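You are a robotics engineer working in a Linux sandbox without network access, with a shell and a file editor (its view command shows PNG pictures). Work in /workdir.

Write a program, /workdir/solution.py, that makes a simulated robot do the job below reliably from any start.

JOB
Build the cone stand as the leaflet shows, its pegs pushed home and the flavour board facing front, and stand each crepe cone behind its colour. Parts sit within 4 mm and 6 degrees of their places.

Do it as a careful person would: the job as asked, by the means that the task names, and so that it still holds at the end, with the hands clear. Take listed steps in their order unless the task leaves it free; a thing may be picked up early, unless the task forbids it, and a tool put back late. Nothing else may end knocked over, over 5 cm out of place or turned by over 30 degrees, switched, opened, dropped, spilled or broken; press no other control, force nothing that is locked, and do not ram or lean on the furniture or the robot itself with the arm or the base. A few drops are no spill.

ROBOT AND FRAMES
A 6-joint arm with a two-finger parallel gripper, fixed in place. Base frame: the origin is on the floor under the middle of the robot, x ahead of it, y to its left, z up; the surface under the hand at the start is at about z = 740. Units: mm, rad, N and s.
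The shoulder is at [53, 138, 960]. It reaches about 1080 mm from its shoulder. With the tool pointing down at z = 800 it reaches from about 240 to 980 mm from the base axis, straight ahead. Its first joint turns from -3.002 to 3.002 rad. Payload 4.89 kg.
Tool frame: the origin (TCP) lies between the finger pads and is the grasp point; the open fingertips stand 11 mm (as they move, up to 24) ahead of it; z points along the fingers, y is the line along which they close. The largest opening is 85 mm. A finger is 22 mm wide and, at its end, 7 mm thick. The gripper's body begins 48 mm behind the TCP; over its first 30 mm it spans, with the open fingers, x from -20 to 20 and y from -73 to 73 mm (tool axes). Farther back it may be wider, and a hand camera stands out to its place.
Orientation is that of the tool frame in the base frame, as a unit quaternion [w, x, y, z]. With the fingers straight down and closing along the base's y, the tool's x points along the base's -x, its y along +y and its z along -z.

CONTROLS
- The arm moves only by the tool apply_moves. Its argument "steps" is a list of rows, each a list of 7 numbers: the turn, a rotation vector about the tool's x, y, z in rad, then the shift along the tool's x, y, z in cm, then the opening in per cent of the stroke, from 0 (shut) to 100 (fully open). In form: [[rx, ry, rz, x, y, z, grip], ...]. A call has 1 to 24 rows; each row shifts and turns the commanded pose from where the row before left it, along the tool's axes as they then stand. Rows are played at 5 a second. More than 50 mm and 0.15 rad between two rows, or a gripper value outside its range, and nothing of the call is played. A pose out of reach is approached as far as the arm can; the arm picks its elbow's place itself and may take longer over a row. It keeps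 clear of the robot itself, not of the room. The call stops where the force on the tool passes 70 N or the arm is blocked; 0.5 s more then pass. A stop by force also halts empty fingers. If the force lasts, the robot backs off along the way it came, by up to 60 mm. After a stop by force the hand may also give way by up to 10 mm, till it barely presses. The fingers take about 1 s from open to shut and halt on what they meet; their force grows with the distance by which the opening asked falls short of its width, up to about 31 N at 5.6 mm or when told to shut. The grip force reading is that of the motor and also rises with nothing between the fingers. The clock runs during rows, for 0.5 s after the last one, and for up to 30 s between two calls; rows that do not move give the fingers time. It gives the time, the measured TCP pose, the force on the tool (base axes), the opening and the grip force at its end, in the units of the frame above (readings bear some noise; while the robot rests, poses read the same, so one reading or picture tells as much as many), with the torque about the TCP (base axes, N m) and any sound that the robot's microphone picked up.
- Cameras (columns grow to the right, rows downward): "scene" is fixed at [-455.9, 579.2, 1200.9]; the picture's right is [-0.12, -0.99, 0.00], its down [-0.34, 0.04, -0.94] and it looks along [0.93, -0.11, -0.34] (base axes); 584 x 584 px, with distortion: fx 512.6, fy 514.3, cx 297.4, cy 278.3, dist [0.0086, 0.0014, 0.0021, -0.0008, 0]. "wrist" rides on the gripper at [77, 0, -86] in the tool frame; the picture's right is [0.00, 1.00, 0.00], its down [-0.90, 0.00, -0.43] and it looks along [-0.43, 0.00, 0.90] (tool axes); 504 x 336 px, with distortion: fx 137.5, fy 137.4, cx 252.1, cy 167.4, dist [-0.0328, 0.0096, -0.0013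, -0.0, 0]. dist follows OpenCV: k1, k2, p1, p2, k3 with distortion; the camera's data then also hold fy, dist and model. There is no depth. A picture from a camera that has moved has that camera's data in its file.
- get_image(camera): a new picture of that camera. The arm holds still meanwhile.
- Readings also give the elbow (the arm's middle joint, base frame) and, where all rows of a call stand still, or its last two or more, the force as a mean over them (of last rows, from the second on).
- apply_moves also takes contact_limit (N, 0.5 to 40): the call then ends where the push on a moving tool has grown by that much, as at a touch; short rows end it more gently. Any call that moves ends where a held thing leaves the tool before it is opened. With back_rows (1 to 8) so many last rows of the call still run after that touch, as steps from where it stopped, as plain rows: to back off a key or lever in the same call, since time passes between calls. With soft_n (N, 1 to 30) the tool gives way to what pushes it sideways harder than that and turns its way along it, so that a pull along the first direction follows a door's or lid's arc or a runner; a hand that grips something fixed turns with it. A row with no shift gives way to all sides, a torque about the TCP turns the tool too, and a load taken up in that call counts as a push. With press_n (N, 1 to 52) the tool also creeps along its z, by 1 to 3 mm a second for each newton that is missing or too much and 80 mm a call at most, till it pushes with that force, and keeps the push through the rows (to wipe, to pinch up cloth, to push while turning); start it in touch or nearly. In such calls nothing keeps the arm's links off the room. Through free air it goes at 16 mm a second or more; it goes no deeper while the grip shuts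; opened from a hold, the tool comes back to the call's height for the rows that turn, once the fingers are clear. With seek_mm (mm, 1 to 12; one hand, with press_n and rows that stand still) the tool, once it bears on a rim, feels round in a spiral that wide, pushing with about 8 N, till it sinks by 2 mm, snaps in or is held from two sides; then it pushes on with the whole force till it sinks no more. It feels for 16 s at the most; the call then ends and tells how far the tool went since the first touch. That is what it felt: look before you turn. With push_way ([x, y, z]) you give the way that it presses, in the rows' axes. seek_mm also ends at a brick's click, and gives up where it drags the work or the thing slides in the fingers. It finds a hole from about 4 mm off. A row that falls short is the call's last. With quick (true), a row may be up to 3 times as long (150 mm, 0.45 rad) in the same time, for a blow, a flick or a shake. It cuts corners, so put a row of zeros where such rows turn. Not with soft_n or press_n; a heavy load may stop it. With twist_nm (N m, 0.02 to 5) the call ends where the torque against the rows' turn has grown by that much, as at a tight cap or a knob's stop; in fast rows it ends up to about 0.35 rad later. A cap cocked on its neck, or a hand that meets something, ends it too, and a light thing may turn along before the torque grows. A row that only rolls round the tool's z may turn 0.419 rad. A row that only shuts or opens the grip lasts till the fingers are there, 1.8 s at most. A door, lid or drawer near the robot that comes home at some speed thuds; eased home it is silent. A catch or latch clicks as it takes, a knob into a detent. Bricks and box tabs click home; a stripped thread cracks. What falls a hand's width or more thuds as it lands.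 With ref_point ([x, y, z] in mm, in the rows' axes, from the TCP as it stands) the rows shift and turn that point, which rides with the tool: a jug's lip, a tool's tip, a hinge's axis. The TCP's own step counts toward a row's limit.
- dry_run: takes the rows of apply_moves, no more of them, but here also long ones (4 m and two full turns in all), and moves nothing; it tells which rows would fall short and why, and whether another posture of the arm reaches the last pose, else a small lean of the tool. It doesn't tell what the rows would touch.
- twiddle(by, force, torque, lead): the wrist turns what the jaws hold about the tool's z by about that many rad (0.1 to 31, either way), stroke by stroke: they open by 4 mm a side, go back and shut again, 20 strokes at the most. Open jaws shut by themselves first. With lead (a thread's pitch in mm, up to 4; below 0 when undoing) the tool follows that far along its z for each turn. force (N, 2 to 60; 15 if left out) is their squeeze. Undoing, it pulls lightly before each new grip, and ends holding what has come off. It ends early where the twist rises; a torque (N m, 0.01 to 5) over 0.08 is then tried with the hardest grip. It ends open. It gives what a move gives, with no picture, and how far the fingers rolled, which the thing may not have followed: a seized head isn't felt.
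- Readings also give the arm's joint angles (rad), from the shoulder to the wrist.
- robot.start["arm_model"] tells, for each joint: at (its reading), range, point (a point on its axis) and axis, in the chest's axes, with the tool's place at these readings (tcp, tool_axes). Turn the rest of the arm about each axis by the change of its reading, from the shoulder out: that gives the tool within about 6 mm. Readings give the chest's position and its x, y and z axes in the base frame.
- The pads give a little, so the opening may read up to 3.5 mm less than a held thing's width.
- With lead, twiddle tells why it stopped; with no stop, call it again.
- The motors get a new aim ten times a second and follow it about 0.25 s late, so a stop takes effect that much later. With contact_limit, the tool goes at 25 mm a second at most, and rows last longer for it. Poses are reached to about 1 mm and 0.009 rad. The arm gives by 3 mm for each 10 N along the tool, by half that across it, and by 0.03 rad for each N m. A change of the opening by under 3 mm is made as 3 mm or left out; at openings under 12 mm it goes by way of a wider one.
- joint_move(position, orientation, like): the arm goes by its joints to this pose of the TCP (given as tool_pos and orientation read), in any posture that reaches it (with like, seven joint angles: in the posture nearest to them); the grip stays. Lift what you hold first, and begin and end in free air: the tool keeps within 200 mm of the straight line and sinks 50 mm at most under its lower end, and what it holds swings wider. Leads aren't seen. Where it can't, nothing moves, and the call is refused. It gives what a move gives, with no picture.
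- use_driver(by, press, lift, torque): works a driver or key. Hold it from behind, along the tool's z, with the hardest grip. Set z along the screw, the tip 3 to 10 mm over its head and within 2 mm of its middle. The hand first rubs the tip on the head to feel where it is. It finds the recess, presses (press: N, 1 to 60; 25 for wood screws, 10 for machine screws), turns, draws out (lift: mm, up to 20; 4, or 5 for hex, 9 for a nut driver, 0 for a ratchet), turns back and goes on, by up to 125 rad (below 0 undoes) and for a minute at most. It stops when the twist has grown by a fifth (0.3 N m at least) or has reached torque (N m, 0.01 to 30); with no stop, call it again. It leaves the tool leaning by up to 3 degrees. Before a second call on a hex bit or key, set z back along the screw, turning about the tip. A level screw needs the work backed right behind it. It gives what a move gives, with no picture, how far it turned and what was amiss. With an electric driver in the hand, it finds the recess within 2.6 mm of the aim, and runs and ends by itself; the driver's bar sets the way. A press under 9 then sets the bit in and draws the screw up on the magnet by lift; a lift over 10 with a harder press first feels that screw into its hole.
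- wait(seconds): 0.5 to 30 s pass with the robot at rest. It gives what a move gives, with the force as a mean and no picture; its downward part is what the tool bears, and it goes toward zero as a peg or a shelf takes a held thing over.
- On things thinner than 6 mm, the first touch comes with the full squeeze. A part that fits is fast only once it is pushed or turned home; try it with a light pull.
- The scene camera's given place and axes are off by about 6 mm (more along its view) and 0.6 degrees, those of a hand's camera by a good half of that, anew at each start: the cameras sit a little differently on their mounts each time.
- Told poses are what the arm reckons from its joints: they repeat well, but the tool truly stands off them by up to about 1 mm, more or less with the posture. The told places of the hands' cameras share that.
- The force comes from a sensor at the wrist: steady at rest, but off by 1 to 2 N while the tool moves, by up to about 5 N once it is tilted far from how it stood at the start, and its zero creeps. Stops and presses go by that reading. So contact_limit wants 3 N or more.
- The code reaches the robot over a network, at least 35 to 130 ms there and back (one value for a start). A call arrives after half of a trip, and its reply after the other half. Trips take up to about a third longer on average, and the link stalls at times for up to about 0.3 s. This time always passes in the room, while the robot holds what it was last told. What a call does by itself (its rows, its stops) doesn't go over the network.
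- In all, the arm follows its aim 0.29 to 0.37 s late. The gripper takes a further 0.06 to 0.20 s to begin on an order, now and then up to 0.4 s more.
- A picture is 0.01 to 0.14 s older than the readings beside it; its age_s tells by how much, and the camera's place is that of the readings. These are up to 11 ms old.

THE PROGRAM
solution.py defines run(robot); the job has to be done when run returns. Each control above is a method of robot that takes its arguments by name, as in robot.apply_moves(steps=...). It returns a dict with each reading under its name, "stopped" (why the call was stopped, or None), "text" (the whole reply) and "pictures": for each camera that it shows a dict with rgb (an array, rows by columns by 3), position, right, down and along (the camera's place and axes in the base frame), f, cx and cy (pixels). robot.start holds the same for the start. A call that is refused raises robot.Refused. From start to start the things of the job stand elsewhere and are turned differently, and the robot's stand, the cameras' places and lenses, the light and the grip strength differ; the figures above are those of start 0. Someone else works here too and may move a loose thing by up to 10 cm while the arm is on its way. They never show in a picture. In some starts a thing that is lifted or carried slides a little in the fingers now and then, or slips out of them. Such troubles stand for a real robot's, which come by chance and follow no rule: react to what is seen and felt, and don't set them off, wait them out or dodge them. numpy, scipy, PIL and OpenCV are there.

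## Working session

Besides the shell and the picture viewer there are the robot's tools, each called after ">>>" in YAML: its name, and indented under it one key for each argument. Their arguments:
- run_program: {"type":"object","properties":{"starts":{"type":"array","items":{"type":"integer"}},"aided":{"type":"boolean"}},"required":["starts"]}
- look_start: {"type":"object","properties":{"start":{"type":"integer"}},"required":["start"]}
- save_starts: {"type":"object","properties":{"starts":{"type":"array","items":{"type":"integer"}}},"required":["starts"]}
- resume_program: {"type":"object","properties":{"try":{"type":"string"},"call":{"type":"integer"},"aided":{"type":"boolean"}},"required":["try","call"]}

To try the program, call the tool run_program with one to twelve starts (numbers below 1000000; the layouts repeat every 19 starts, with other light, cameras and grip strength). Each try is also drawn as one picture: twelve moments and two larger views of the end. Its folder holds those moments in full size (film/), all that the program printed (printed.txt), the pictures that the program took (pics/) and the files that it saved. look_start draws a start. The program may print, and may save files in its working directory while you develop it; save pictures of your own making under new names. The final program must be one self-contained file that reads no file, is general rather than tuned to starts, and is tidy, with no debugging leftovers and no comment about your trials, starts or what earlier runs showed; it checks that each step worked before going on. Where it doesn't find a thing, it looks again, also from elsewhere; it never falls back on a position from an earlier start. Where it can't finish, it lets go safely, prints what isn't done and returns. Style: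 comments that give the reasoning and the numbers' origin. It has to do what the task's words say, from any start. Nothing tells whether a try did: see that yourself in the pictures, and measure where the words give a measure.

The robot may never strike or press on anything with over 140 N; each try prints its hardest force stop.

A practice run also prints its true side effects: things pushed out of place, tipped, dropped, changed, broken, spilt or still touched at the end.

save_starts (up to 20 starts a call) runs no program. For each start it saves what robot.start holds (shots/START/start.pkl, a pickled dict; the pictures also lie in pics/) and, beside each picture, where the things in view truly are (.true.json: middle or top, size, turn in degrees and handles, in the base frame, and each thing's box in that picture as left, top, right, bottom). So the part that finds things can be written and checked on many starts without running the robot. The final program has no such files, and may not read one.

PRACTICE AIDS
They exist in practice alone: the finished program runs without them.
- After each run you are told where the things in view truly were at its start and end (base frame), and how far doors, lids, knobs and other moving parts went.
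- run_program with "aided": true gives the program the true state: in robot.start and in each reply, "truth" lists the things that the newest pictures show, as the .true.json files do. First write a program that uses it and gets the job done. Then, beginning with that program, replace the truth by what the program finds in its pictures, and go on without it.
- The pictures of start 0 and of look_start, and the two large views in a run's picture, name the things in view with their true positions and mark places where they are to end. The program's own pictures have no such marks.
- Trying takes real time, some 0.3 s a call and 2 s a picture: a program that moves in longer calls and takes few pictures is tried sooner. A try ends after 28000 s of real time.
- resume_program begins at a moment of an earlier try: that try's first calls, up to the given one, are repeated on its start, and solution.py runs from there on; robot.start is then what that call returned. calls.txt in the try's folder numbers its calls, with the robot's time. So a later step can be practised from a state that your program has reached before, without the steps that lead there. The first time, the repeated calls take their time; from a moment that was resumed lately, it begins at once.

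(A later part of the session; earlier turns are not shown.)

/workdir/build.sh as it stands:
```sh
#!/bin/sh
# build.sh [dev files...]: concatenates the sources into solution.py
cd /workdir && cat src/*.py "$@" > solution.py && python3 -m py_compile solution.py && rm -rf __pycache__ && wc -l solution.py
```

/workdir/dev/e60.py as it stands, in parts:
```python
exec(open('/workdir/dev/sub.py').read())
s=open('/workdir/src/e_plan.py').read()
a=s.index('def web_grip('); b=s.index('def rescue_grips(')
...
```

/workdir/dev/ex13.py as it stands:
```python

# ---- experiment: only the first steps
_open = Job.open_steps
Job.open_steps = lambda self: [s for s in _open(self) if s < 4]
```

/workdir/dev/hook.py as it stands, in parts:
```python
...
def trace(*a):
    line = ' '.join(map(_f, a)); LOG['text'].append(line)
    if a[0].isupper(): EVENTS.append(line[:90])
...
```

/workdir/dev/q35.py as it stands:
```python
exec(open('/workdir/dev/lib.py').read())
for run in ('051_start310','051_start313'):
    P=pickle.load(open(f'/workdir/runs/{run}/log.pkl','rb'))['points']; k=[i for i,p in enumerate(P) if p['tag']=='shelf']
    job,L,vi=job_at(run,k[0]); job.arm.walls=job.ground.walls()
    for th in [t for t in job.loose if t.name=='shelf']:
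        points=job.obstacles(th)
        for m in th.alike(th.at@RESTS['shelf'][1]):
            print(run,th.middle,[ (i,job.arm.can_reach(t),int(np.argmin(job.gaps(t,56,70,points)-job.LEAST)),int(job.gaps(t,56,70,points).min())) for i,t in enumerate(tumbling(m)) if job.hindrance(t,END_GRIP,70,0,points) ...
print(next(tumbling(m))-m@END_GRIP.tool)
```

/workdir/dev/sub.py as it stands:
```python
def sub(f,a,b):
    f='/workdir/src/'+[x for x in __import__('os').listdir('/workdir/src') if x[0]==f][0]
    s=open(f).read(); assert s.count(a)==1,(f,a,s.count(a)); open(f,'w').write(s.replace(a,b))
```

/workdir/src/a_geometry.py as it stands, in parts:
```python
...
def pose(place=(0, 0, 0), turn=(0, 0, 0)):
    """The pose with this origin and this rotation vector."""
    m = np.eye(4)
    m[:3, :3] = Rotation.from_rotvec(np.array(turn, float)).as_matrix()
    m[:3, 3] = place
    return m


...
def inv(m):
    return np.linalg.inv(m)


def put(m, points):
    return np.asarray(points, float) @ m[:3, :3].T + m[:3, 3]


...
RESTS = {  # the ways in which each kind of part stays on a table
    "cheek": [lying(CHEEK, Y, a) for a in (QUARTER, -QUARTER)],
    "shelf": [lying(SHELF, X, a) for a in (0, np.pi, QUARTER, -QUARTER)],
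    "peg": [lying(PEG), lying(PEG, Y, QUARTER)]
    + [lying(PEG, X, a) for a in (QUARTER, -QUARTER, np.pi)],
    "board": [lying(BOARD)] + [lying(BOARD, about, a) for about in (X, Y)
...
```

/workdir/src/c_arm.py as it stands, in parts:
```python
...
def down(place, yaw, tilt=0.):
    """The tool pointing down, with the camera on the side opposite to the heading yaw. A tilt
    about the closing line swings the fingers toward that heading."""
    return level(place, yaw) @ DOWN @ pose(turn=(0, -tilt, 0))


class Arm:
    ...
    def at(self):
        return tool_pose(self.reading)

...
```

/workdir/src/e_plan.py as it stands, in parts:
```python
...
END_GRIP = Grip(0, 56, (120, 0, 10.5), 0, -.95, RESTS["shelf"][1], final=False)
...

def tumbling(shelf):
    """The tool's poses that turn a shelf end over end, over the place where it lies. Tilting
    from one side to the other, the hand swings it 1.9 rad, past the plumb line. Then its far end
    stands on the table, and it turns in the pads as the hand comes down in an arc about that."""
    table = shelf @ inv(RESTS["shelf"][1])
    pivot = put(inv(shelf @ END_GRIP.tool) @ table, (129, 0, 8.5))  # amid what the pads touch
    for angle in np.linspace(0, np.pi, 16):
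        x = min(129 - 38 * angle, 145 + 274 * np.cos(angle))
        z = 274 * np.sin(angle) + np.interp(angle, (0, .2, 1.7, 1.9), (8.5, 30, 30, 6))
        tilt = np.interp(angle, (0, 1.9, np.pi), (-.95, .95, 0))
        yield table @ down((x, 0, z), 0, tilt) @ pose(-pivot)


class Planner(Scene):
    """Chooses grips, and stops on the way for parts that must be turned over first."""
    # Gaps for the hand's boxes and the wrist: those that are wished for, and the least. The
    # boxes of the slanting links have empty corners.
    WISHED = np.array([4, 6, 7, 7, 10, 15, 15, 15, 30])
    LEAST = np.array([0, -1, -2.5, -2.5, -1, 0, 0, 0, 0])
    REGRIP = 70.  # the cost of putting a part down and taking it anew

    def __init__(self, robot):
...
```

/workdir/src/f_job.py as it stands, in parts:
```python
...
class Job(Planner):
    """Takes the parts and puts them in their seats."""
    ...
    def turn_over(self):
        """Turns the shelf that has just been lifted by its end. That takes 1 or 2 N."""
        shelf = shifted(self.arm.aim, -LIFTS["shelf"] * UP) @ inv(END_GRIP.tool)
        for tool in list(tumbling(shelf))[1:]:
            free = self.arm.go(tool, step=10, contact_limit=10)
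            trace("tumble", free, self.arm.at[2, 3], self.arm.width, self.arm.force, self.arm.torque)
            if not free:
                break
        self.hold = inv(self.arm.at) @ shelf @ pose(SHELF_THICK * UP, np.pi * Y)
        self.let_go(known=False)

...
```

>>> resume_program:
  try: "055_start1010"
  call: 207
  aided: true

```text
start 1010: the program ran to its end; ended at 1895 s after 475 calls; force stops 0; side effects: none; picture: runs/059_start1010/film.png
truly, at the start (base frame, mm): stand plinth middle [517.0, 368.0, 753.0], turned 131.0 degrees; stand cheek middle [333.0, 558.0, 825.0], turned -47.0 degrees; stand cheek middle [371.0, 517.0, 825.0], turned -47.0 degrees; cone shelf middle [307.0, 361.0, 746.0], turned -43.0 degrees; locking peg middle [85.0, 541.0, 748.0], turned -69.0 degrees; locking peg middle [570.0, 6.0, 748.0], turned -23.0 degrees; red crepe cone middle [819.0, 180.0, 814.0], turned -48.0 degrees; yellow crepe cone middle [813.0, 74.0, 814.0], turned -48.0 degrees; brown crepe cone middle [713.0, 183.0, 814.0], turned -48.0 degrees; cone shelf middle [537.0, 129.0, 746.0], turned -43.0 degrees; locking peg middle [193.0, 523.0, 748.0], turned 135.0 degrees; locking peg middle [681.0, 93.0, 748.0], turned -17.0 degrees; red crepe cone middle [869.0, 126.0, 814.0], turned -48.0 degrees; yellow crepe cone middle [763.0, 129.0, 814.0], turned -48.0 degrees; brown crepe cone middle [769.0, 235.0, 814.0], turned -48.0 degrees; flavour board middle [342.0, 703.0, 773.0], turned 19.0 degrees
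truly, at the end (base frame, mm): stand plinth middle [517.0, 368.0, 753.0], turned 131.0 degrees; stand cheek middle [583.0, 277.0, 829.0], turned 131.0 degrees; stand cheek middle [437.0, 447.0, 829.0], turned 131.0 degrees; cone shelf middle [308.0, 362.0, 746.0], turned 131.0 degrees; locking peg middle [85.0, 541.0, 748.0], turned -69.0 degrees; locking peg middle [570.0, 6.0, 748.0], turned -23.0 degrees; red crepe cone middle [819.0, 180.0, 814.0], turned -48.0 degrees; yellow crepe cone middle [813.0, 74.0, 814.0], turned -48.0 degrees; brown crepe cone middle [713.0, 183.0, 814.0], turned -48.0 degrees; cone shelf middle [537.0, 129.0, 746.0], turned -43.0 degrees; locking peg middle [193.0, 523.0, 748.0], turned 135.0 degrees; locking peg middle [681.0, 93.0, 748.0], turned -17.0 degrees; red crepe cone middle [869.0, 126.0, 814.0], turned -48.0 degrees; yellow crepe cone middle [763.0, 129.0, 814.0], turned -48.0 degrees; brown crepe cone middle [769.0, 235.0, 814.0], turned -48.0 degrees; flavour board middle [342.0, 703.0, 773.0], turned 19.0 degrees
Stopped early: the shelf could not be put in its place.
Not in place: shelf, shelf.
built 2 cpu 576 seen 15 worst shelf 240.0 cheek 1.5 board 367.8 peg 296.3 cone 351.4 tilt 180 bbbbbb STOPPED Traceback (most recent call last):
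  File "solution.py", line 2433, in run
    sta
```

```bash
cd /workdir && grep -E "^(gripped|lifted|stopped|DROPPED|TROUBLE|found|plan|== point|shove|tumble|after|FLIPPED)|held" runs/059_start1010/trace.txt | cut -c1-170 | head -n 70
```

```text
== point 0 shelf call 207 t 506.00
found [227.6 407.7 746.0] [0.0 0.0 -1.0] truth (227.00 408.00 746.00) 180
plan shelf 148.31 0.000 [-0.0 0.0 -1.0] 64
gripped 56.10 20.50 [0.1 0.0 1.3]
lifted 56.10 [0.2 0.0 -1.1]
#10 held 0.99 [-0.8 -0.5 0.3] [0.000 -0.002 -0.001] [-1.0 -0.5 0.0]
#11 held 0.99 [-0.197 0.016 0.069] [0.000 0.001 -0.000] [-1.2 -0.5 0.1]
== point 1 shelf call 244 t 608.00
plan shelf 148.31 0.000 [-0.0 0.0 -1.0] 64
gripped 56.10 20.90 [0.0 0.5 1.7]
lifted 56.10 [-0.2 0.2 -1.0]
#22 held 0.95 [-0.473 -0.491 0.266] [0.000 -0.001 -0.001] [-0.7 -0.5 0.5]
#23 held 0.96 [-0.018 0.006 0.016] [-0.000 0.001 -0.000] [-0.7 -0.5 0.5]
== point 2 shelf call 286 t 735.60
found [308.2 361.6 746.0] [0.0 0.0 -1.0] truth (307.00 362.00 746.00) 180
plan shelf 148.31 0.000 [-0.0 0.0 -1.0] 64
gripped 56.10 20.60 [0.1 0.2 0.7]
lifted 56.10 [0.1 0.5 -1.0]
#34 held 0.99 [-1.3 -0.5 0.1] [0.000 -0.002 -0.003] [-1.5 -0.5 -0.1]
#35 held 0.98 [-0.113 0.003 0.083] [-0.000 0.000 -0.000] [-1.6 -0.5 0.0]
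== point 3 shelf call 326 t 857.50
found [213.5 396.5 746.0] [0.0 0.0 -1.0] truth (213.00 396.00 746.00) 180
plan shelf 148.31 0.000 [-0.0 0.0 -1.0] 64
gripped 56.10 20.80 [-0.1 0.2 0.7]
lifted 56.10 [-0.2 0.3 -0.6]
#46 held 0.98 [-1.1 -0.5 0.2] [0.000 -0.001 0.000] [-1.0 -0.5 0.7]
#47 held 0.99 [0.002 0.002 0.007] [0.000 0.000 -0.000] [-1.0 -0.5 0.7]
== point 4 shelf call 361 t 963.20
found [212.9 396.7 746.0] [0.0 0.0 -1.0] truth (212.00 397.00 746.00) 180
plan shelf 148.31 0.000 [-0.0 0.0 -1.0] 64
gripped 56.10 20.60 [-0.2 0.4 1.1]
lifted 56.10 [-0.2 -0.1 -0.6]
#58 held 0.98 [-0.0 -0.5 0.2] [0.000 -0.002 -0.003] [-0.2 -0.5 -0.0]
#59 held 0.99 [-0.1 0.0 2.9] [0.000 0.001 -0.002] [-0.3 -0.5 2.8]
== point 5 shelf call 400 t 1083.70
plan shelf 148.31 0.000 [-0.0 0.0 -1.0] 64
gripped 56.10 20.70 [-0.2 0.2 0.9]
lifted 56.10 [-0.100 0.200 -0.300]
#70 held 0.96 [-0.6 -0.5 0.4] [0.000 -0.002 -0.001] [-0.3 -0.5 0.3]
#71 held 1.00 [0.3 -0.0 2.9] [0.000 -0.000 -0.003] [-0.0 -0.5 3.2]
== point 6 shelf call 442 t 1199.20
plan shelf 148.31 0.000 [-0.0 0.0 -1.0] 64
gripped 56.10 20.60 [-0.5 -0.1 1.5]
lifted 56.10 [-0.2 0.1 -0.6]
#82 held 0.97 [-0.9 -0.5 0.2] [0.000 -0.002 -0.003] [-1.3 -0.5 0.6]
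#83 held 0.97 [-0.010 -0.001 -0.006] [0.000 0.000 -0.000] [-1.3 -0.5 0.6]
== point 7 shelf call 480 t 1307.40
found [307.8 361.8 746.0] [0.0 0.0 -1.0] truth (307.00 362.00 746.00) 180
plan shelf 148.31 0.000 [-0.0 0.0 -1.0] 64
gripped 56.10 20.50 [0.0 0.1 1.0]
lifted 56.10 [0.100 0.200 -0.500]
#94 held 0.99 [-0.7 -0.5 0.2] [0.000 -0.002 -0.004] [-0.9 -0.5 0.1]
#95 held 0.99 [-0.232 0.005 0.115] [0.000 0.000 -0.000] [-1.1 -0.5 0.2]
== point 8 shelf call 518 t 1417.20
found [308.7 361.1 746.0] [0.0 0.0 -1.0] truth (308.00 361.00 746.00) 180
plan shelf 148.31 0.000 [-0.0 0.0 -1.0] 64
gripped 56.10 20.50 [-0.4 0.2 0.6]
lifted 56.10 [-0.4 0.1 -0.9]
#106 held 0.97 [-0.2 -0.5 0.2] [0.000 -0.001 -0.001] [-0.5 -0.5 0.2]
#107 held 0.99 [0.024 0.017 0.014] [0.000 0.000 -0.000] [-0.5 -0.5 0.2]
== point 9 shelf call 561 t 1546.00
found [307.9 361.9 746.0] [0.0 0.0 -1.0] truth (307.00 362.00 746.00) 180
plan shelf 148.31 0.000 [-0.0 0.0 -1.0] 64
gripped 56.10 20.90 [-0.1 0.4 0.6]
lifted 56.10 [-0.300 0.100 -0.500]
#118 held 0.97 [-0.363 -0.495 0.092] [0.000 -0.001 -0.000] [-0.8 -0.5 -0.0]
#119 held 0.98 [-0.002 0.006 0.004] [0.000 0.000 -0.000] [-0.8 -0.5 -0.0]
== point 10 shelf call 604 t 1674.20
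found [308.5 361.9 746.0] [0.0 0.0 -1.0] truth (308.00 362.00 746.00) 180
plan shelf 148.31 0.000 [-0.0 0.0 -1.0] 64
```

```bash
cd /workdir && python3 - <<'EOF'
exec(open('/workdir/dev/sub.py').read())
sub('e','z = 274 * np.sin(angle) + np.interp(angle, (0, .2, 1.7, 1.9), (8.5, 30, 30, 6))','z = 8.5 + 274 * np.sin(angle) + 22 * (0 < angle < 1.8)')
EOF
echo "Job.ATTEMPTS = 3" >> dev/ex13.py; python3 dev/q35.py | head -8; ./build.sh dev/hook.py dev/state.py dev/ex13.py
```

```text
051_start310 [210.4  417.93 745.88] []
051_start310 [210.4  417.93 745.88] []
051_start310 [448.18 186.82 745.88] []
051_start310 [448.18 186.82 745.88] []
051_start313 [224.84 481.46 746.19] []
051_start313 [224.84 481.46 746.19] []
051_start313 [452.93 269.1  746.19] []
051_start313 [452.93 269.1  746.19] []
2547 solution.py
```

>>> resume_program:
  try: "055_start1010"
  call: 207
  aided: true

```text
start 1010: the program ran to its end; ended at 915 s after 180 calls; force stops 0; side effects: none; picture: runs/060_start1010/film.png
truly, at the start (base frame, mm): stand plinth middle [517.0, 368.0, 753.0], turned 131.0 degrees; stand cheek middle [333.0, 558.0, 825.0], turned -47.0 degrees; stand cheek middle [371.0, 517.0, 825.0], turned -47.0 degrees; cone shelf middle [307.0, 361.0, 746.0], turned -43.0 degrees; locking peg middle [85.0, 541.0, 748.0], turned -69.0 degrees; locking peg middle [570.0, 6.0, 748.0], turned -23.0 degrees; red crepe cone middle [819.0, 180.0, 814.0], turned -48.0 degrees; yellow crepe cone middle [813.0, 74.0, 814.0], turned -48.0 degrees; brown crepe cone middle [713.0, 183.0, 814.0], turned -48.0 degrees; cone shelf middle [537.0, 129.0, 746.0], turned -43.0 degrees; locking peg middle [193.0, 523.0, 748.0], turned 135.0 degrees; locking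 peg middle [681.0, 93.0, 748.0], turned -17.0 degrees; red crepe cone middle [869.0, 126.0, 814.0], turned -48.0 degrees; yellow crepe cone middle [763.0, 129.0, 814.0], turned -48.0 degrees; brown crepe cone middle [769.0, 235.0, 814.0], turned -48.0 degrees; flavour board middle [342.0, 703.0, 773.0], turned 19.0 degrees
truly, at the end (base frame, mm): stand plinth middle [517.0, 368.0, 753.0], turned 131.0 degrees; stand cheek middle [583.0, 277.0, 829.0], turned 131.0 degrees; stand cheek middle [437.0, 447.0, 829.0], turned 131.0 degrees; cone shelf middle [539.0, 386.0, 846.0], turned -49.0 degrees; locking peg middle [85.0, 541.0, 748.0], turned -69.0 degrees; locking peg middle [570.0, 6.0, 748.0], turned -23.0 degrees; red crepe cone middle [819.0, 180.0, 814.0], turned -48.0 degrees; yellow crepe cone middle [813.0, 74.0, 814.0], turned -48.0 degrees; brown crepe cone middle [713.0, 183.0, 814.0], turned -48.0 degrees; cone shelf middle [483.0, 337.0, 886.0], turned -49.0 degrees; locking peg middle [193.0, 523.0, 748.0], turned 135.0 degrees; locking peg middle [681.0, 93.0, 748.0], turned -17.0 degrees; red crepe cone middle [869.0, 126.0, 814.0], turned -48.0 degrees; yellow crepe cone middle [763.0, 129.0, 814.0], turned -48.0 degrees; brown crepe cone middle [769.0, 235.0, 814.0], turned -48.0 degrees; flavour board middle [342.0, 703.0, 773.0], turned 19.0 degrees
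The stand is built and filled.
built 4 cpu 91 seen 15 worst shelf 1.7 cheek 1.5 board 367.8 peg 296.3 cone 351.4 tilt 0 bbbbbb
```

```bash
cd /workdir && grep -E "^(gripped|lifted|stopped|DROPPED|TROUBLE|found|plan|== point|shove|tumble|after|FLIPPED|short|heard)|held" runs/060_start1010/trace.txt | cut -c1-170 | head -n 60
```

```text
== point 0 shelf call 207 t 506.00
found [227.5 407.6 746.0] [0.0 0.0 -1.0] truth (227.00 408.00 746.00) 180
plan shelf 148.31 0.000 [-0.0 0.0 -1.0] 64
gripped 56.10 20.00 [-0.100 0.300 0.400]
lifted 56.10 [0.1 0.0 -0.8]
#10 held 0.98 [-0.4 -0.5 0.4] [0.000 -0.002 -0.003] [-0.4 -0.5 -0.5]
#11 held 0.97 [-0.004 0.015 0.034] [-0.000 0.000 -0.000] [-0.4 -0.5 -0.4]
== point 1 shelf call 246 t 615.80
found [308.9 361.9 746.0] [0.0 0.0 -1.0] truth (308.00 362.00 746.00) 180
plan tumble 8.08
gripped 56.10 20.50 [-2.0 -0.5 2.8]
lifted 56.10 [-1.8 -0.6 1.3]
#22 held 0.99 [-1.1 -0.4 1.6] [-0.001 -0.103 0.001] [-1.1 -0.4 1.5]
tumble True 841.80 56.10 [-1.2 -0.1 0.8] [0.150 -0.040 0.060]
tumble True 897.40 56.10 [-0.7 0.0 -0.1] [0.120 0.000 0.010]
tumble True 947.10 56.10 [-0.8 0.0 -0.2] [0.080 -0.040 -0.010]
tumble True 988.40 56.10 [0.0 0.4 -0.8] [-0.020 0.060 -0.030]
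tumble True 1021.30 56.10 [0.4 0.3 -1.0] [-0.030 0.100 0.000]
tumble True 1041.80 56.10 [0.5 0.1 -1.1] [-0.030 0.120 0.020]
tumble True 1052.20 56.10 [0.4 0.2 -1.3] [-0.030 0.110 0.040]
tumble True 1048.20 56.10 [0.3 0.2 -1.0] [-0.070 0.070 0.080]
tumble True 1011.90 56.10 [0.2 -0.3 -0.8] [-0.030 0.040 0.030]
tumble True 991.50 56.10 [1.2 -0.8 2.6] [0.130 0.230 0.060]
tumble True 958.70 56.10 [0.8 0.0 0.1] [0.090 0.230 0.060]
tumble True 918.50 56.10 [0.3 0.6 0.1] [0.030 0.150 0.070]
tumble True 870.50 56.10 [0.100 0.400 0.500] [0.030 0.170 0.060]
tumble True 817.80 56.10 [0.200 0.300 0.400] [0.040 0.160 0.030]
tumble True 762.20 56.10 [0.1 0.7 0.7] [0.120 0.170 -0.050]
== point 2 shelf call 293 t 734.00
found [313.8 358.7 746.0] [0.0 0.0 1.0] truth (313.00 359.00 746.00) 0
plan shelf 1.97 0.000 [-0.0 0.0 -1.0] 0
gripped 56.10 20.60 [0.2 0.6 0.6]
lifted 56.10 [-0.1 0.1 -1.3]
#33 held 0.98 [-1.2 -0.4 0.3] [0.000 -0.000 -0.002] [-1.4 -0.4 -0.3]
#34 held 0.96 [-0.074 0.026 0.030] [-0.000 0.001 -0.000] [-1.5 -0.4 -0.2]
#35 held 0.97 [0.061 -0.008 -0.103] [0.000 -0.000 0.000] [-1.4 -0.4 -0.3]
#36 held 0.96 [-0.113 0.018 0.130] [-0.000 -0.001 -0.000] [-1.5 -0.4 -0.2]
#37 held 0.96 [-0.002 0.005 -0.005] [-0.000 -0.000 0.000] [-1.5 -0.4 -0.2]
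after [-0.5 -0.2 -0.5] [-0.3 0.5 0.8] [-0.070 -0.040 -0.020]
== point 3 shelf call 345 t 841.90
plan shelf 1.56 0.000 [-0.0 0.0 -1.0] 0
gripped 56.10 20.60 [-0.9 0.3 3.0]
lifted 56.10 [0.100 0.500 -0.400]
#41 held 0.98 [-1.1 -0.4 0.2] [0.000 -0.001 -0.004] [-1.2 -0.4 0.2]
#42 held 0.94 [-0.008 0.010 -0.006] [-0.000 -0.000 -0.000] [-1.2 -0.4 0.2]
#43 held 0.96 [-0.032 -0.010 0.014] [0.000 0.000 0.000] [-1.2 -0.4 0.2]
#44 held 0.96 [-0.074 0.003 0.091] [0.000 -0.000 0.000] [-1.3 -0.4 0.3]
#45 held 0.96 [0.007 0.020 0.003] [-0.000 -0.000 0.000] [-1.3 -0.4 0.3]
after [-0.3 0.5 0.2] [-0.5 0.1 1.6] [-0.060 0.060 -0.130]
== point 4 end call 387 t 914.90
```

```bash
cd /workdir && cat > dev/ex15.py <<'EOF'

# ---- experiment: the first shelf is turned upside down on purpose, and has to be found so
_open, _vote, _turn, _choose = Job.open_steps, taper_vote, Job.turn_over, Job.choose
Job.open_steps = lambda self: [s for s in _open(self) if s < 4]
Job.ATTEMPTS = 6
EX = dict(lie=True)
def taper_vote(*a): return -_vote(*a) if EX['lie'] else _vote(*a)
def turn_over(self):
    _turn(self); trace('TURNED'); EX['lie'] = False
Job.turn_over = turn_over
def choose(self, name, seat):
    t = _choose(self, name, seat)
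    if name == 'shelf' and EX['lie'] and t.at[2, 2] > 0: t.at = t.at @ RESTS['shelf'][1]
    return t
Job.choose = choose
EOF
./build.sh dev/hook.py dev/ex15.py
```

```text
2555 solution.py
```

>>> run_program:
  starts: [401,404,409,414]
  aided: true

```text
start 401: the program ran to its end; ended at 503 s after 236 calls; force stops 0; side effects: none; picture: runs/061_start401/film.png
truly, at the start (base frame, mm): stand plinth middle [571.0, 527.0, 753.0], turned -43.0 degrees; stand cheek middle [333.0, 685.0, 825.0], turned -56.0 degrees; stand cheek middle [364.0, 639.0, 825.0], turned -56.0 degrees; cone shelf middle [290.0, 514.0, 746.0], turned -49.0 degrees; locking peg middle [218.0, 675.0, 748.0], turned -41.0 degrees; locking peg middle [843.0, 127.0, 748.0], turned 131.0 degrees; red crepe cone middle [847.0, 356.0, 814.0], turned -44.0 degrees; yellow crepe cone middle [847.0, 250.0, 814.0], turned -44.0 degrees; brown crepe cone middle [741.0, 353.0, 814.0], turned -44.0 degrees; cone shelf middle [557.0, 301.0, 746.0], turned 124.0 degrees; locking peg middle [262.0, 725.0, 748.0], turned -93.0 degrees; locking peg middle [742.0, 264.0, 748.0], turned -32.0 degrees; red crepe cone middle [900.0, 304.0, 814.0], turned -44.0 degrees; yellow crepe cone middle [794.0, 302.0, 814.0], turned -44.0 degrees; brown crepe cone middle [794.0, 408.0, 814.0], turned -44.0 degrees; flavour board middle [408.0, 874.0, 773.0], turned 40.0 degrees
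truly, at the end (base frame, mm): stand plinth middle [571.0, 527.0, 753.0], turned -43.0 degrees; stand cheek middle [496.0, 610.0, 829.0], turned -43.0 degrees; stand cheek middle [660.0, 458.0, 829.0], turned -43.0 degrees; cone shelf middle [603.0, 562.0, 886.0], turned 137.0 degrees; locking peg middle [218.0, 675.0, 748.0], turned -41.0 degrees; locking peg middle [843.0, 127.0, 748.0], turned 131.0 degrees; red crepe cone middle [847.0, 356.0, 814.0], turned -44.0 degrees; yellow crepe cone middle [847.0, 250.0, 814.0], turned -44.0 degrees; brown crepe cone middle [741.0, 353.0, 814.0], turned -44.0 degrees; cone shelf middle [553.0, 508.0, 846.0], turned -43.0 degrees; locking peg middle [262.0, 725.0, 748.0], turned -93.0 degrees; locking peg middle [742.0, 264.0, 748.0], turned -32.0 degrees; red crepe cone middle [900.0, 304.0, 814.0], turned -44.0 degrees; yellow crepe cone middle [794.0, 302.0, 814.0], turned -44.0 degrees; brown crepe cone middle [794.0, 408.0, 814.0], turned -44.0 degrees; flavour board middle [408.0, 874.0, 773.0], turned 40.0 degrees
The stand is built and filled.
built 4 cpu 102 seen 15 worst shelf 0.8 cheek 0.7 board 417.7 peg 311.1 cone 320.7 tilt 0 bbbbbb TURNED|FLIPPED 8832.41 -1.00|TURNED

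start 404: the program ran to its end; ended at 594 s after 267 calls; force stops 0; side effects: none; picture: runs/061_start404/film.png
truly, at the start (base frame, mm): stand plinth middle [525.0, 525.0, 753.0], turned -54.0 degrees; stand cheek middle [317.0, 700.0, 825.0], turned -44.0 degrees; stand cheek middle [357.0, 661.0, 825.0], turned -44.0 degrees; cone shelf middle [273.0, 468.0, 746.0], turned -45.0 degrees; locking peg middle [157.0, 741.0, 748.0], turned 16.0 degrees; locking peg middle [664.0, 213.0, 748.0], turned -70.0 degrees; red crepe cone middle [776.0, 358.0, 814.0], turned -30.0 degrees; yellow crepe cone middle [802.0, 255.0, 814.0], turned -30.0 degrees; brown crepe cone middle [674.0, 329.0, 814.0], turned -30.0 degrees; cone shelf middle [530.0, 245.0, 746.0], turned -43.0 degrees; locking peg middle [132.0, 672.0, 748.0], turned 147.0 degrees; locking peg middle [757.0, 120.0, 748.0], turned 105.0 degrees; red crepe cone middle [840.0, 321.0, 814.0], turned -30.0 degrees; yellow crepe cone middle [738.0, 292.0, 814.0], turned -30.0 degrees; brown crepe cone middle [712.0, 395.0, 814.0], turned -30.0 degrees; flavour board middle [310.0, 813.0, 773.0], turned 55.0 degrees
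truly, at the end (base frame, mm): stand plinth middle [525.0, 525.0, 753.0], turned -54.0 degrees; stand cheek middle [466.0, 621.0, 829.0], turned -54.0 degrees; stand cheek middle [599.0, 440.0, 829.0], turned -54.0 degrees; cone shelf middle [503.0, 509.0, 846.0], turned 126.0 degrees; locking peg middle [157.0, 741.0, 748.0], turned 16.0 degrees; locking peg middle [664.0, 213.0, 748.0], turned -70.0 degrees; red crepe cone middle [776.0, 358.0, 814.0], turned -30.0 degrees; yellow crepe cone middle [802.0, 255.0, 814.0], turned -30.0 degrees; brown crepe cone middle [674.0, 329.0, 814.0], turned -30.0 degrees; cone shelf middle [563.0, 552.0, 886.0], turned 126.0 degrees; locking peg middle [132.0, 672.0, 748.0], turned 147.0 degrees; locking peg middle [757.0, 120.0, 748.0], turned 105.0 degrees; red crepe cone middle [840.0, 321.0, 814.0], turned -30.0 degrees; yellow crepe cone middle [738.0, 292.0, 814.0], turned -30.0 degrees; brown crepe cone middle [712.0, 395.0, 814.0], turned -30.0 degrees; flavour board middle [310.0, 813.0, 773.0], turned 55.0 degrees
Setback: the shelf is no longer where it was.
The stand is built and filled.
built 4 cpu 123 seen 15 worst shelf 0.7 cheek 1.3 board 366.4 peg 383.7 cone 302.5 tilt 0 bbbbbb TURNED|FLIPPED 8911.15 -1.00|TURNED|TROUBLE shelf the shelf is no longer where it was [278.2 457.5 775.3]

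start 409: the program ran to its end; ended at 780 s after 340 calls; force stops 0; side effects: none; picture: runs/061_start409/film.png
truly, at the start (base frame, mm): stand plinth middle [640.0, 508.0, 753.0], turned -48.0 degrees; stand cheek middle [471.0, 701.0, 825.0], turned -56.0 degrees; stand cheek middle [502.0, 654.0, 825.0], turned -56.0 degrees; cone shelf middle [388.0, 476.0, 746.0], turned -40.0 degrees; locking peg middle [277.0, 490.0, 748.0], turned -47.0 degrees; locking peg middle [853.0, 72.0, 748.0], turned -7.0 degrees; red crepe cone middle [882.0, 317.0, 814.0], turned -46.0 degrees; yellow crepe cone middle [879.0, 211.0, 814.0], turned -46.0 degrees; brown crepe cone middle [776.0, 317.0, 814.0], turned -46.0 degrees; cone shelf middle [631.0, 206.0, 746.0], turned -52.0 degrees; locking peg middle [282.0, 694.0, 748.0], turned 112.0 degrees; locking peg middle [848.0, 149.0, 748.0], turned -70.0 degrees; red crepe cone middle [933.0, 263.0, 814.0], turned -46.0 degrees; yellow crepe cone middle [827.0, 264.0, 814.0], turned -46.0 degrees; brown crepe cone middle [831.0, 370.0, 814.0], turned -46.0 degrees; flavour board middle [421.0, 791.0, 773.0], turned 48.0 degrees
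truly, at the end (base frame, mm): stand plinth middle [640.0, 508.0, 753.0], turned -49.0 degrees; stand cheek middle [574.0, 599.0, 829.0], turned -49.0 degrees; stand cheek middle [722.0, 431.0, 829.0], turned -49.0 degrees; cone shelf middle [621.0, 491.0, 846.0], turned 131.0 degrees; locking peg middle [277.0, 490.0, 748.0], turned -47.0 degrees; locking peg middle [853.0, 72.0, 748.0], turned -7.0 degrees; red crepe cone middle [882.0, 317.0, 814.0], turned -46.0 degrees; yellow crepe cone middle [879.0, 211.0, 814.0], turned -46.0 degrees; brown crepe cone middle [776.0, 317.0, 814.0], turned -46.0 degrees; cone shelf middle [677.0, 539.0, 886.0], turned 132.0 degrees; locking peg middle [282.0, 694.0, 748.0], turned 112.0 degrees; locking peg middle [848.0, 149.0, 748.0], turned -70.0 degrees; red crepe cone middle [933.0, 263.0, 814.0], turned -46.0 degrees; yellow crepe cone middle [827.0, 264.0, 814.0], turned -46.0 degrees; brown crepe cone middle [831.0, 370.0, 814.0], turned -46.0 degrees; flavour board middle [421.0, 791.0, 773.0], turned 48.0 degrees
Setback: the shelf is no longer where it was.
Setback: the part slipped out of the fingers.
Setback: the part slipped out of the fingers.
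The stand is built and filled.
built 4 cpu 179 seen 15 worst shelf 1.5 cheek 1.4 board 370.1 peg 359.7 cone 305.9 tilt 0 bbbbbb TROUBLE shelf the shelf is no longer where it was [270.5 577.7 775.8]|TURNED|FLIPPED 11944.23 -1.00|DROPPED shelf the part slipped out of the fingers [327.7 538.3 828.6]|TURNED|DROPPED shelf the part slipped out of the fingers [428.0 451.7 791.7]

start 414: the program ran to its end; ended at 493 s after 235 calls; force stops 0; side effects: none; picture: runs/061_start414/film.png
truly, at the start (base frame, mm): stand plinth middle [463.0, 461.0, 753.0], turned -50.0 degrees; stand cheek middle [273.0, 643.0, 825.0], turned -50.0 degrees; stand cheek middle [309.0, 600.0, 825.0], turned -50.0 degrees; cone shelf middle [242.0, 433.0, 746.0], turned -35.0 degrees; locking peg middle [57.0, 608.0, 748.0], turned 111.0 degrees; locking peg middle [619.0, 160.0, 748.0], turned -22.0 degrees; red crepe cone middle [729.0, 270.0, 814.0], turned -54.0 degrees; yellow crepe cone middle [712.0, 165.0, 814.0], turned -54.0 degrees; brown crepe cone middle [624.0, 284.0, 814.0], turned -54.0 degrees; cone shelf middle [440.0, 177.0, 746.0], turned -46.0 degrees; locking peg middle [190.0, 667.0, 748.0], turned 151.0 degrees; locking peg middle [660.0, 49.0, 748.0], turned -69.0 degrees; red crepe cone middle [773.0, 210.0, 814.0], turned -54.0 degrees; yellow crepe cone middle [668.0, 225.0, 814.0], turned -54.0 degrees; brown crepe cone middle [686.0, 329.0, 814.0], turned -54.0 degrees; flavour board middle [278.0, 800.0, 773.0], turned 45.0 degrees
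truly, at the end (base frame, mm): stand plinth middle [463.0, 461.0, 753.0], turned -50.0 degrees; stand cheek middle [398.0, 553.0, 829.0], turned -50.0 degrees; stand cheek middle [542.0, 381.0, 829.0], turned -50.0 degrees; cone shelf middle [441.0, 443.0, 846.0], turned 130.0 degrees; locking peg middle [57.0, 608.0, 748.0], turned 111.0 degrees; locking peg middle [619.0, 160.0, 748.0], turned -22.0 degrees; red crepe cone middle [729.0, 270.0, 814.0], turned -54.0 degrees; yellow crepe cone middle [712.0, 165.0, 814.0], turned -54.0 degrees; brown crepe cone middle [624.0, 284.0, 814.0], turned -54.0 degrees; cone shelf middle [497.0, 491.0, 886.0], turned 130.0 degrees; locking peg middle [190.0, 667.0, 748.0], turned 151.0 degrees; locking peg middle [660.0, 49.0, 748.0], turned -69.0 degrees; red crepe cone middle [773.0, 210.0, 814.0], turned -54.0 degrees; yellow crepe cone middle [668.0, 225.0, 814.0], turned -54.0 degrees; brown crepe cone middle [686.0, 329.0, 814.0], turned -54.0 degrees; flavour board middle [278.0, 800.0, 773.0], turned 45.0 degrees
The stand is built and filled.
built 4 cpu 97 seen 15 worst shelf 2.1 cheek 0.9 board 408.1 peg 294.0 cone 317.4 tilt 0 bbbbbb TURNED|FLIPPED 8426.26 -1.00|TURNED
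```

```bash
cd /workdir && for f in runs/061_*/trace.txt; do echo $f; sed -n '/point 2 /,$p' $f | grep -E "^(gripped|stopped|DROPPED|TROUBLE|found|plan|shove|after|FLIPPED|short|heard|TURNED|tumble False|MOVED)" | cut -c1-110; grep "^tumble" $f | awk '{gsub(/[\[\]]/,""); f=sqrt($5^2+$6^2+$7^2); if(f>m)m=f} END{print "max force",m}'; done
```

```text
runs/061_start401/trace.txt
plan tumble 8.08
gripped 56.00 22.60 [3.0 -0.6 -1.4]
TURNED
FLIPPED 8832.41 -1.00
plan tumble 8.08
gripped 56.00 22.60 [2.8 -0.9 -1.8]
TURNED
found [550.5 311.6 746.0] [0.0 0.0 1.0] truth (550.00 311.00 746.00) 0
plan shelf 1.56 0.000 [-0.0 0.0 -1.0] 0
gripped 56.00 22.60 [0.5 -1.2 0.8]
after [-0.126 0.465 0.265] [0.5 -0.8 0.7] [0.110 0.040 0.020]
plan shelf 1.56 0.000 [-0.0 0.0 -1.0] 0
gripped 56.00 22.80 [0.1 -1.1 0.4]
after [0.336 0.064 -0.048] [0.2 -0.9 1.0] [0.020 -0.050 0.010]
max force 5.08822
runs/061_start404/trace.txt
plan tumble 8.08
gripped 56.00 22.50 [-1.9 1.2 1.9]
TURNED
FLIPPED 8911.15 -1.00
found [274.2 462.3 746.1] [0.0 0.0 -1.0] truth (275.00 463.00 746.00) 180
plan tumble 8.08
gripped 56.00 22.60 [-1.3 1.6 1.7]
TURNED
found [278.4 457.7 746.1] [0.0 0.0 1.0] truth (279.00 458.00 746.00) 0
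plan shelf 1.56 0.000 [-0.0 0.0 -1.0] 0
TROUBLE shelf the shelf is no longer where it was [278.2 457.5 775.3]
found [308.5 533.6 746.1] [0.0 0.0 1.0] truth (310.00 534.00 746.00) 0
plan shelf 1.56 0.000 [-0.0 0.0 -1.0] 0
gripped 56.00 22.00 [-0.5 0.3 1.3]
after [-0.9 0.1 0.3] [-0.8 -0.5 1.0] [0.110 -0.170 0.020]
plan shelf 1.56 0.000 [-0.0 0.0 -1.0] 0
gripped 56.00 22.80 [-0.7 -0.4 1.5]
after [0.3 0.8 0.1] [-0.3 0.0 1.8] [-0.050 -0.070 0.040]
max force 3.59305
runs/061_start409/trace.txt
plan tumble 8.08
TROUBLE shelf the shelf is no longer where it was [270.5 577.7 775.8]
found [437.9 440.4 746.0] [0.0 0.0 -1.0] truth (435.00 441.00 746.00) 0
plan tumble 8.08
gripped 56.00 28.20 [-0.7 2.3 3.3]
tumble False 999.70 56.00 [0.7 -2.3 -2.5] [0.330 0.070 -0.140]
TURNED
FLIPPED 11944.23 -1.00
found [425.1 454.6 746.0] [0.0 0.0 -1.0] truth (422.00 455.00 746.00) 180
plan tumble 8.08
gripped 56.00 27.90 [-1.5 2.5 2.6]
DROPPED shelf the part slipped out of the fingers [327.7 538.3 828.6]
found [423.3 455.9 746.0] [0.0 0.0 -1.0] truth (421.00 456.00 746.00) 180
plan tumble 8.08
gripped 56.00 28.30 [-1.8 2.7 2.7]
TURNED
found [429.1 451.9 746.0] [0.0 0.0 1.0] truth (427.00 453.00 746.00) 0
plan shelf 1.56 0.000 [-0.0 0.0 -1.0] 0
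gripped 56.00 28.50 [0.2 -0.8 0.4]
stopped stopped in row 4: the held thing left the tool; the commanded pose is now the measured one
DROPPED shelf the part slipped out of the fingers [428.0 451.7 791.7]
found [429.0 452.2 746.0] [0.0 0.0 1.0] truth (426.00 453.00 746.00) 0
plan shelf 1.56 0.000 [-0.0 0.0 -1.0] 0
gripped 56.00 28.80 [-0.7 -0.2 0.8]
after [-0.1 -0.1 -0.7] [-0.1 0.2 1.2] [-0.060 -0.080 0.000]
plan shelf 1.56 0.000 [-0.0 0.0 -1.0] 0
gripped 56.00 28.00 [0.100 0.000 0.000]
after [0.2 -0.5 1.1] [-0.5 -0.7 0.8] [-0.080 0.090 0.070]
max force 5.5263
runs/061_start414/trace.txt
plan tumble 8.08
gripped 55.90 40.00 [0.3 0.2 -0.6]
tumble False 997.70 55.90 [1.2 0.6 -0.8] [-0.120 0.120 0.160]
heard heard: thud
TURNED
FLIPPED 8426.26 -1.00
found [242.6 432.2 746.1] [0.0 0.0 -1.0] truth (243.00 432.00 746.00) 180
plan tumble 8.08
gripped 55.90 39.70 [-0.9 -0.2 1.4]
tumble False 998.30 55.90 [1.2 0.8 -0.7] [-0.150 0.100 0.160]
heard heard: thud
TURNED
found [227.2 444.9 746.1] [0.0 0.0 1.0] truth (228.00 445.00 746.00) 0
plan shelf 1.56 0.000 [-0.0 0.0 -1.0] 0
gripped 55.90 40.50 [-1.3 -0.3 1.5]
after [-0.5 0.4 -0.2] [0.7 0.2 0.1] [-0.010 0.100 0.050]
plan shelf 1.56 0.000 [-0.0 0.0 -1.0] 0
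gripped 55.90 40.30 [0.8 -0.6 0.1]
after [0.9 0.2 -0.8] [-0.2 -0.1 0.7] [-0.100 -0.110 0.010]
max force 1.92614
```

```bash
cd /workdir && python3 - <<'EOF'
exec(open('/workdir/dev/sub.py').read())
s=open('/workdir/src/e_plan.py').read()
a=s.index('def tumbling('); b=s.index('class Planner(')
sub('e',s[a:b],'''def tumbling(shelf):
    """The tool's poses that turn a shelf end over end, over the place where it lies. Tilting
    from one side to the other, the hand swings it by 1.9 rad, past the plumb line. Then its far
    end meets the table, and it turns in the pads as the hand comes down in an arc. A steep shelf
    would jam if that end had to slide away, so the arc drags it along instead, by up to 30 mm."""
    table, far = shelf @ inv(RESTS["shelf"][1]), 145 + 129
    pivot = put(inv(shelf @ END_GRIP.tool) @ table, (129, 0, 8.5))  # amid what the pads touch
    for angle in np.linspace(0, np.pi, 16):
        x = 129 - 20 * angle if angle < 1.8 else 145 + far * np.cos(angle) - 10 * np.tan(angle)
        z = 8.5 + far * np.sin(angle) + 22 * (0 < angle < 1.8)
        tilt = np.interp(angle, (0, 1.9, 2.3, np.pi), (-.95, .95, .95, 0))
        yield table @ down((x, 0, z), 0, tilt) @ pose(-pivot)


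''')
sub('f','step=10, contact_limit=10)\n            trace("tumble"','step=10, contact_limit=15)\n            trace("tumble"')
sub('f','That takes 1 or 2 N.','That takes under 6 N.')
EOF
sed -i 's/if s < 4\]/if s < 3]/' dev/ex15.py; ./build.sh dev/hook.py dev/ex15.py
```

```text
2556 solution.py
```

>>> run_program:
  starts: [414,409]
  aided: true

```text
start 414: the program ran to its end; ended at 813 s after 335 calls; force stops 0; side effects: none; picture: runs/062_start414/film.png
truly, at the start (base frame, mm): stand plinth middle [463.0, 461.0, 753.0], turned -50.0 degrees; stand cheek middle [273.0, 643.0, 825.0], turned -50.0 degrees; stand cheek middle [309.0, 600.0, 825.0], turned -50.0 degrees; cone shelf middle [242.0, 433.0, 746.0], turned -35.0 degrees; locking peg middle [57.0, 608.0, 748.0], turned 111.0 degrees; locking peg middle [619.0, 160.0, 748.0], turned -22.0 degrees; red crepe cone middle [729.0, 270.0, 814.0], turned -54.0 degrees; yellow crepe cone middle [712.0, 165.0, 814.0], turned -54.0 degrees; brown crepe cone middle [624.0, 284.0, 814.0], turned -54.0 degrees; cone shelf middle [440.0, 177.0, 746.0], turned -46.0 degrees; locking peg middle [190.0, 667.0, 748.0], turned 151.0 degrees; locking peg middle [660.0, 49.0, 748.0], turned -69.0 degrees; red crepe cone middle [773.0, 210.0, 814.0], turned -54.0 degrees; yellow crepe cone middle [668.0, 225.0, 814.0], turned -54.0 degrees; brown crepe cone middle [686.0, 329.0, 814.0], turned -54.0 degrees; flavour board middle [278.0, 800.0, 773.0], turned 45.0 degrees
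truly, at the end (base frame, mm): stand plinth middle [463.0, 461.0, 753.0], turned -50.0 degrees; stand cheek middle [398.0, 553.0, 829.0], turned -50.0 degrees; stand cheek middle [542.0, 381.0, 829.0], turned -50.0 degrees; cone shelf middle [441.0, 443.0, 846.0], turned -50.0 degrees; locking peg middle [57.0, 608.0, 748.0], turned 111.0 degrees; locking peg middle [619.0, 160.0, 748.0], turned -22.0 degrees; red crepe cone middle [729.0, 270.0, 814.0], turned -54.0 degrees; yellow crepe cone middle [712.0, 165.0, 814.0], turned -54.0 degrees; brown crepe cone middle [624.0, 284.0, 814.0], turned -54.0 degrees; cone shelf middle [440.0, 177.0, 746.0], turned -46.0 degrees; locking peg middle [190.0, 667.0, 748.0], turned 151.0 degrees; locking peg middle [660.0, 49.0, 748.0], turned -69.0 degrees; red crepe cone middle [773.0, 210.0, 814.0], turned -54.0 degrees; yellow crepe cone middle [668.0, 225.0, 814.0], turned -54.0 degrees; brown crepe cone middle [686.0, 329.0, 814.0], turned -54.0 degrees; flavour board middle [278.0, 800.0, 773.0], turned 45.0 degrees
Setback: the part slipped out of the fingers.
Setback: the shelf is no longer where it was.
Setback: the part slipped out of the fingers.
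The stand is built and filled.
built 3 cpu 205 seen 15 worst shelf 85.4 cheek 0.9 board 408.1 peg 294.0 cone 317.4 tilt 0 bbbbbb DROPPED cheek the part slipped out of the fingers [337.6 626.2 945.5]|TROUBLE shelf the shelf is no longer where it was [114.0 524.1 777.3]|DROPPED shelf the part slipped out of the fingers [299.5 343.6 792.3]|TURNED|FLIPPED 8907.11 -1.00|TURNED

start 409: the program ran to its end; ended at 470 s after 208 calls; force stops 0; side effects: none; picture: runs/062_start409/film.png
truly, at the start (base frame, mm): stand plinth middle [640.0, 508.0, 753.0], turned -48.0 degrees; stand cheek middle [471.0, 701.0, 825.0], turned -56.0 degrees; stand cheek middle [502.0, 654.0, 825.0], turned -56.0 degrees; cone shelf middle [388.0, 476.0, 746.0], turned -40.0 degrees; locking peg middle [277.0, 490.0, 748.0], turned -47.0 degrees; locking peg middle [853.0, 72.0, 748.0], turned -7.0 degrees; red crepe cone middle [882.0, 317.0, 814.0], turned -46.0 degrees; yellow crepe cone middle [879.0, 211.0, 814.0], turned -46.0 degrees; brown crepe cone middle [776.0, 317.0, 814.0], turned -46.0 degrees; cone shelf middle [631.0, 206.0, 746.0], turned -52.0 degrees; locking peg middle [282.0, 694.0, 748.0], turned 112.0 degrees; locking peg middle [848.0, 149.0, 748.0], turned -70.0 degrees; red crepe cone middle [933.0, 263.0, 814.0], turned -46.0 degrees; yellow crepe cone middle [827.0, 264.0, 814.0], turned -46.0 degrees; brown crepe cone middle [831.0, 370.0, 814.0], turned -46.0 degrees; flavour board middle [421.0, 791.0, 773.0], turned 48.0 degrees
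truly, at the end (base frame, mm): stand plinth middle [640.0, 508.0, 753.0], turned -48.0 degrees; stand cheek middle [574.0, 599.0, 829.0], turned -48.0 degrees; stand cheek middle [722.0, 431.0, 829.0], turned -48.0 degrees; cone shelf middle [621.0, 490.0, 846.0], turned 132.0 degrees; locking peg middle [277.0, 490.0, 748.0], turned -47.0 degrees; locking peg middle [853.0, 72.0, 748.0], turned -7.0 degrees; red crepe cone middle [882.0, 317.0, 814.0], turned -46.0 degrees; yellow crepe cone middle [879.0, 211.0, 814.0], turned -46.0 degrees; brown crepe cone middle [776.0, 317.0, 814.0], turned -46.0 degrees; cone shelf middle [631.0, 206.0, 746.0], turned -52.0 degrees; locking peg middle [282.0, 694.0, 748.0], turned 112.0 degrees; locking peg middle [848.0, 149.0, 748.0], turned -70.0 degrees; red crepe cone middle [933.0, 263.0, 814.0], turned -46.0 degrees; yellow crepe cone middle [827.0, 264.0, 814.0], turned -46.0 degrees; brown crepe cone middle [831.0, 370.0, 814.0], turned -46.0 degrees; flavour board middle [421.0, 791.0, 773.0], turned 48.0 degrees
The stand is built and filled.
built 3 cpu 104 seen 15 worst shelf 83.4 cheek 1.9 board 371.3 peg 358.0 cone 306.7 tilt 0 bbbbbb TURNED|FLIPPED 12032.80 -1.00|TURNED
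```

```bash
cd /workdir && for f in runs/062_*/trace.txt; do echo $f; sed -n '/point 2 /,$p' $f | grep -E "^(gripped|stopped|DROPPED|TROUBLE|found|plan|shove|after|FLIPPED|short|heard|TURNED|tumble False|MOVED)" | cut -c1-110; grep "^tumble" $f | awk '{gsub(/[\[\]]/,""); printf "%.1f ", sqrt($5^2+$6^2+$7^2)} END{print ""}'; done
```

```text
runs/062_start409/trace.txt
plan tumble 8.08
gripped 56.00 28.70 [-0.7 3.4 1.9]
TURNED
FLIPPED 12032.80 -1.00
found [397.3 470.8 746.0] [0.0 0.0 -1.0] truth (395.00 472.00 746.00) 180
plan tumble 8.08
gripped 56.00 28.90 [-0.6 2.6 3.0]
TURNED
found [403.9 466.8 746.0] [0.0 0.0 1.0] truth (401.00 467.00 746.00) 0
plan shelf 1.56 0.000 [-0.0 0.0 -1.0] 0
gripped 56.00 28.70 [-0.6 -0.4 0.7]
after [0.433 -0.251 -0.419] [-0.8 -0.2 1.0] [-0.040 -0.180 0.050]
2.7 2.1 1.9 1.7 1.2 2.1 2.5 2.8 3.1 1.9 2.9 2.5 2.0 0.5 1.0 2.1 2.3 1.3 1.3 1.7 2.4 2.6 2.7 2.8 2.9 2.6 1.9 1.1 0.9 1.4 
runs/062_start414/trace.txt
plan cheek -0.000 0 [-0.0 0.0 -1.0] 0
gripped 26.00 40.70 [0.100 0.000 0.500]
after [0.1 0.5 0.2] [0.7 0.0 0.7] [-0.160 -0.060 -0.010]
plan tumble 8.08
TROUBLE shelf the shelf is no longer where it was [114.0 524.1 777.3]
found [213.9 489.4 746.1] [0.0 0.0 -1.0] truth (215.00 489.00 746.00) 0
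plan shelf 149.38 0.000 [-0.0 0.0 -1.0] 64
gripped 55.90 40.00 [0.200 0.300 0.200]
found [212.1 447.3 746.1] [0.0 0.0 -1.0] truth (213.00 447.00 746.00) 0
plan tumble 10.11
gripped 55.90 39.90 [1.6 0.5 1.0]
stopped stopped in row 4: the held thing left the tool; the commanded pose is now the measured one
DROPPED shelf the part slipped out of the fingers [299.5 343.6 792.3]
found [212.3 446.8 746.1] [0.0 0.0 -1.0] truth (213.00 446.00 746.00) 0
plan tumble 10.11
gripped 55.90 39.70 [1.8 0.8 0.2]
TURNED
FLIPPED 8907.11 -1.00
found [208.6 451.2 746.1] [0.0 0.0 -1.0] truth (209.00 451.00 746.00) 180
plan tumble 10.11
gripped 55.90 40.70 [1.7 0.3 1.1]
TURNED
found [204.6 455.9 746.1] [0.0 0.0 1.0] truth (205.00 455.00 746.00) 0
plan shelf 1.56 0.000 [-0.0 0.0 -1.0] 0
gripped 55.90 40.00 [-0.400 -0.200 -0.100]
after [-0.447 0.023 -0.325] [0.400 0.200 0.200] [0.010 -0.040 0.020]
2.4 1.6 1.7 1.8 1.9 1.8 2.3 1.6 1.3 1.6 1.4 1.3 1.1 1.0 1.0 2.2 1.7 1.8 1.8 2.1 1.8 2.1 1.8 1.8 1.3 1.3 0.9 1.0 0.7 0.8 
```

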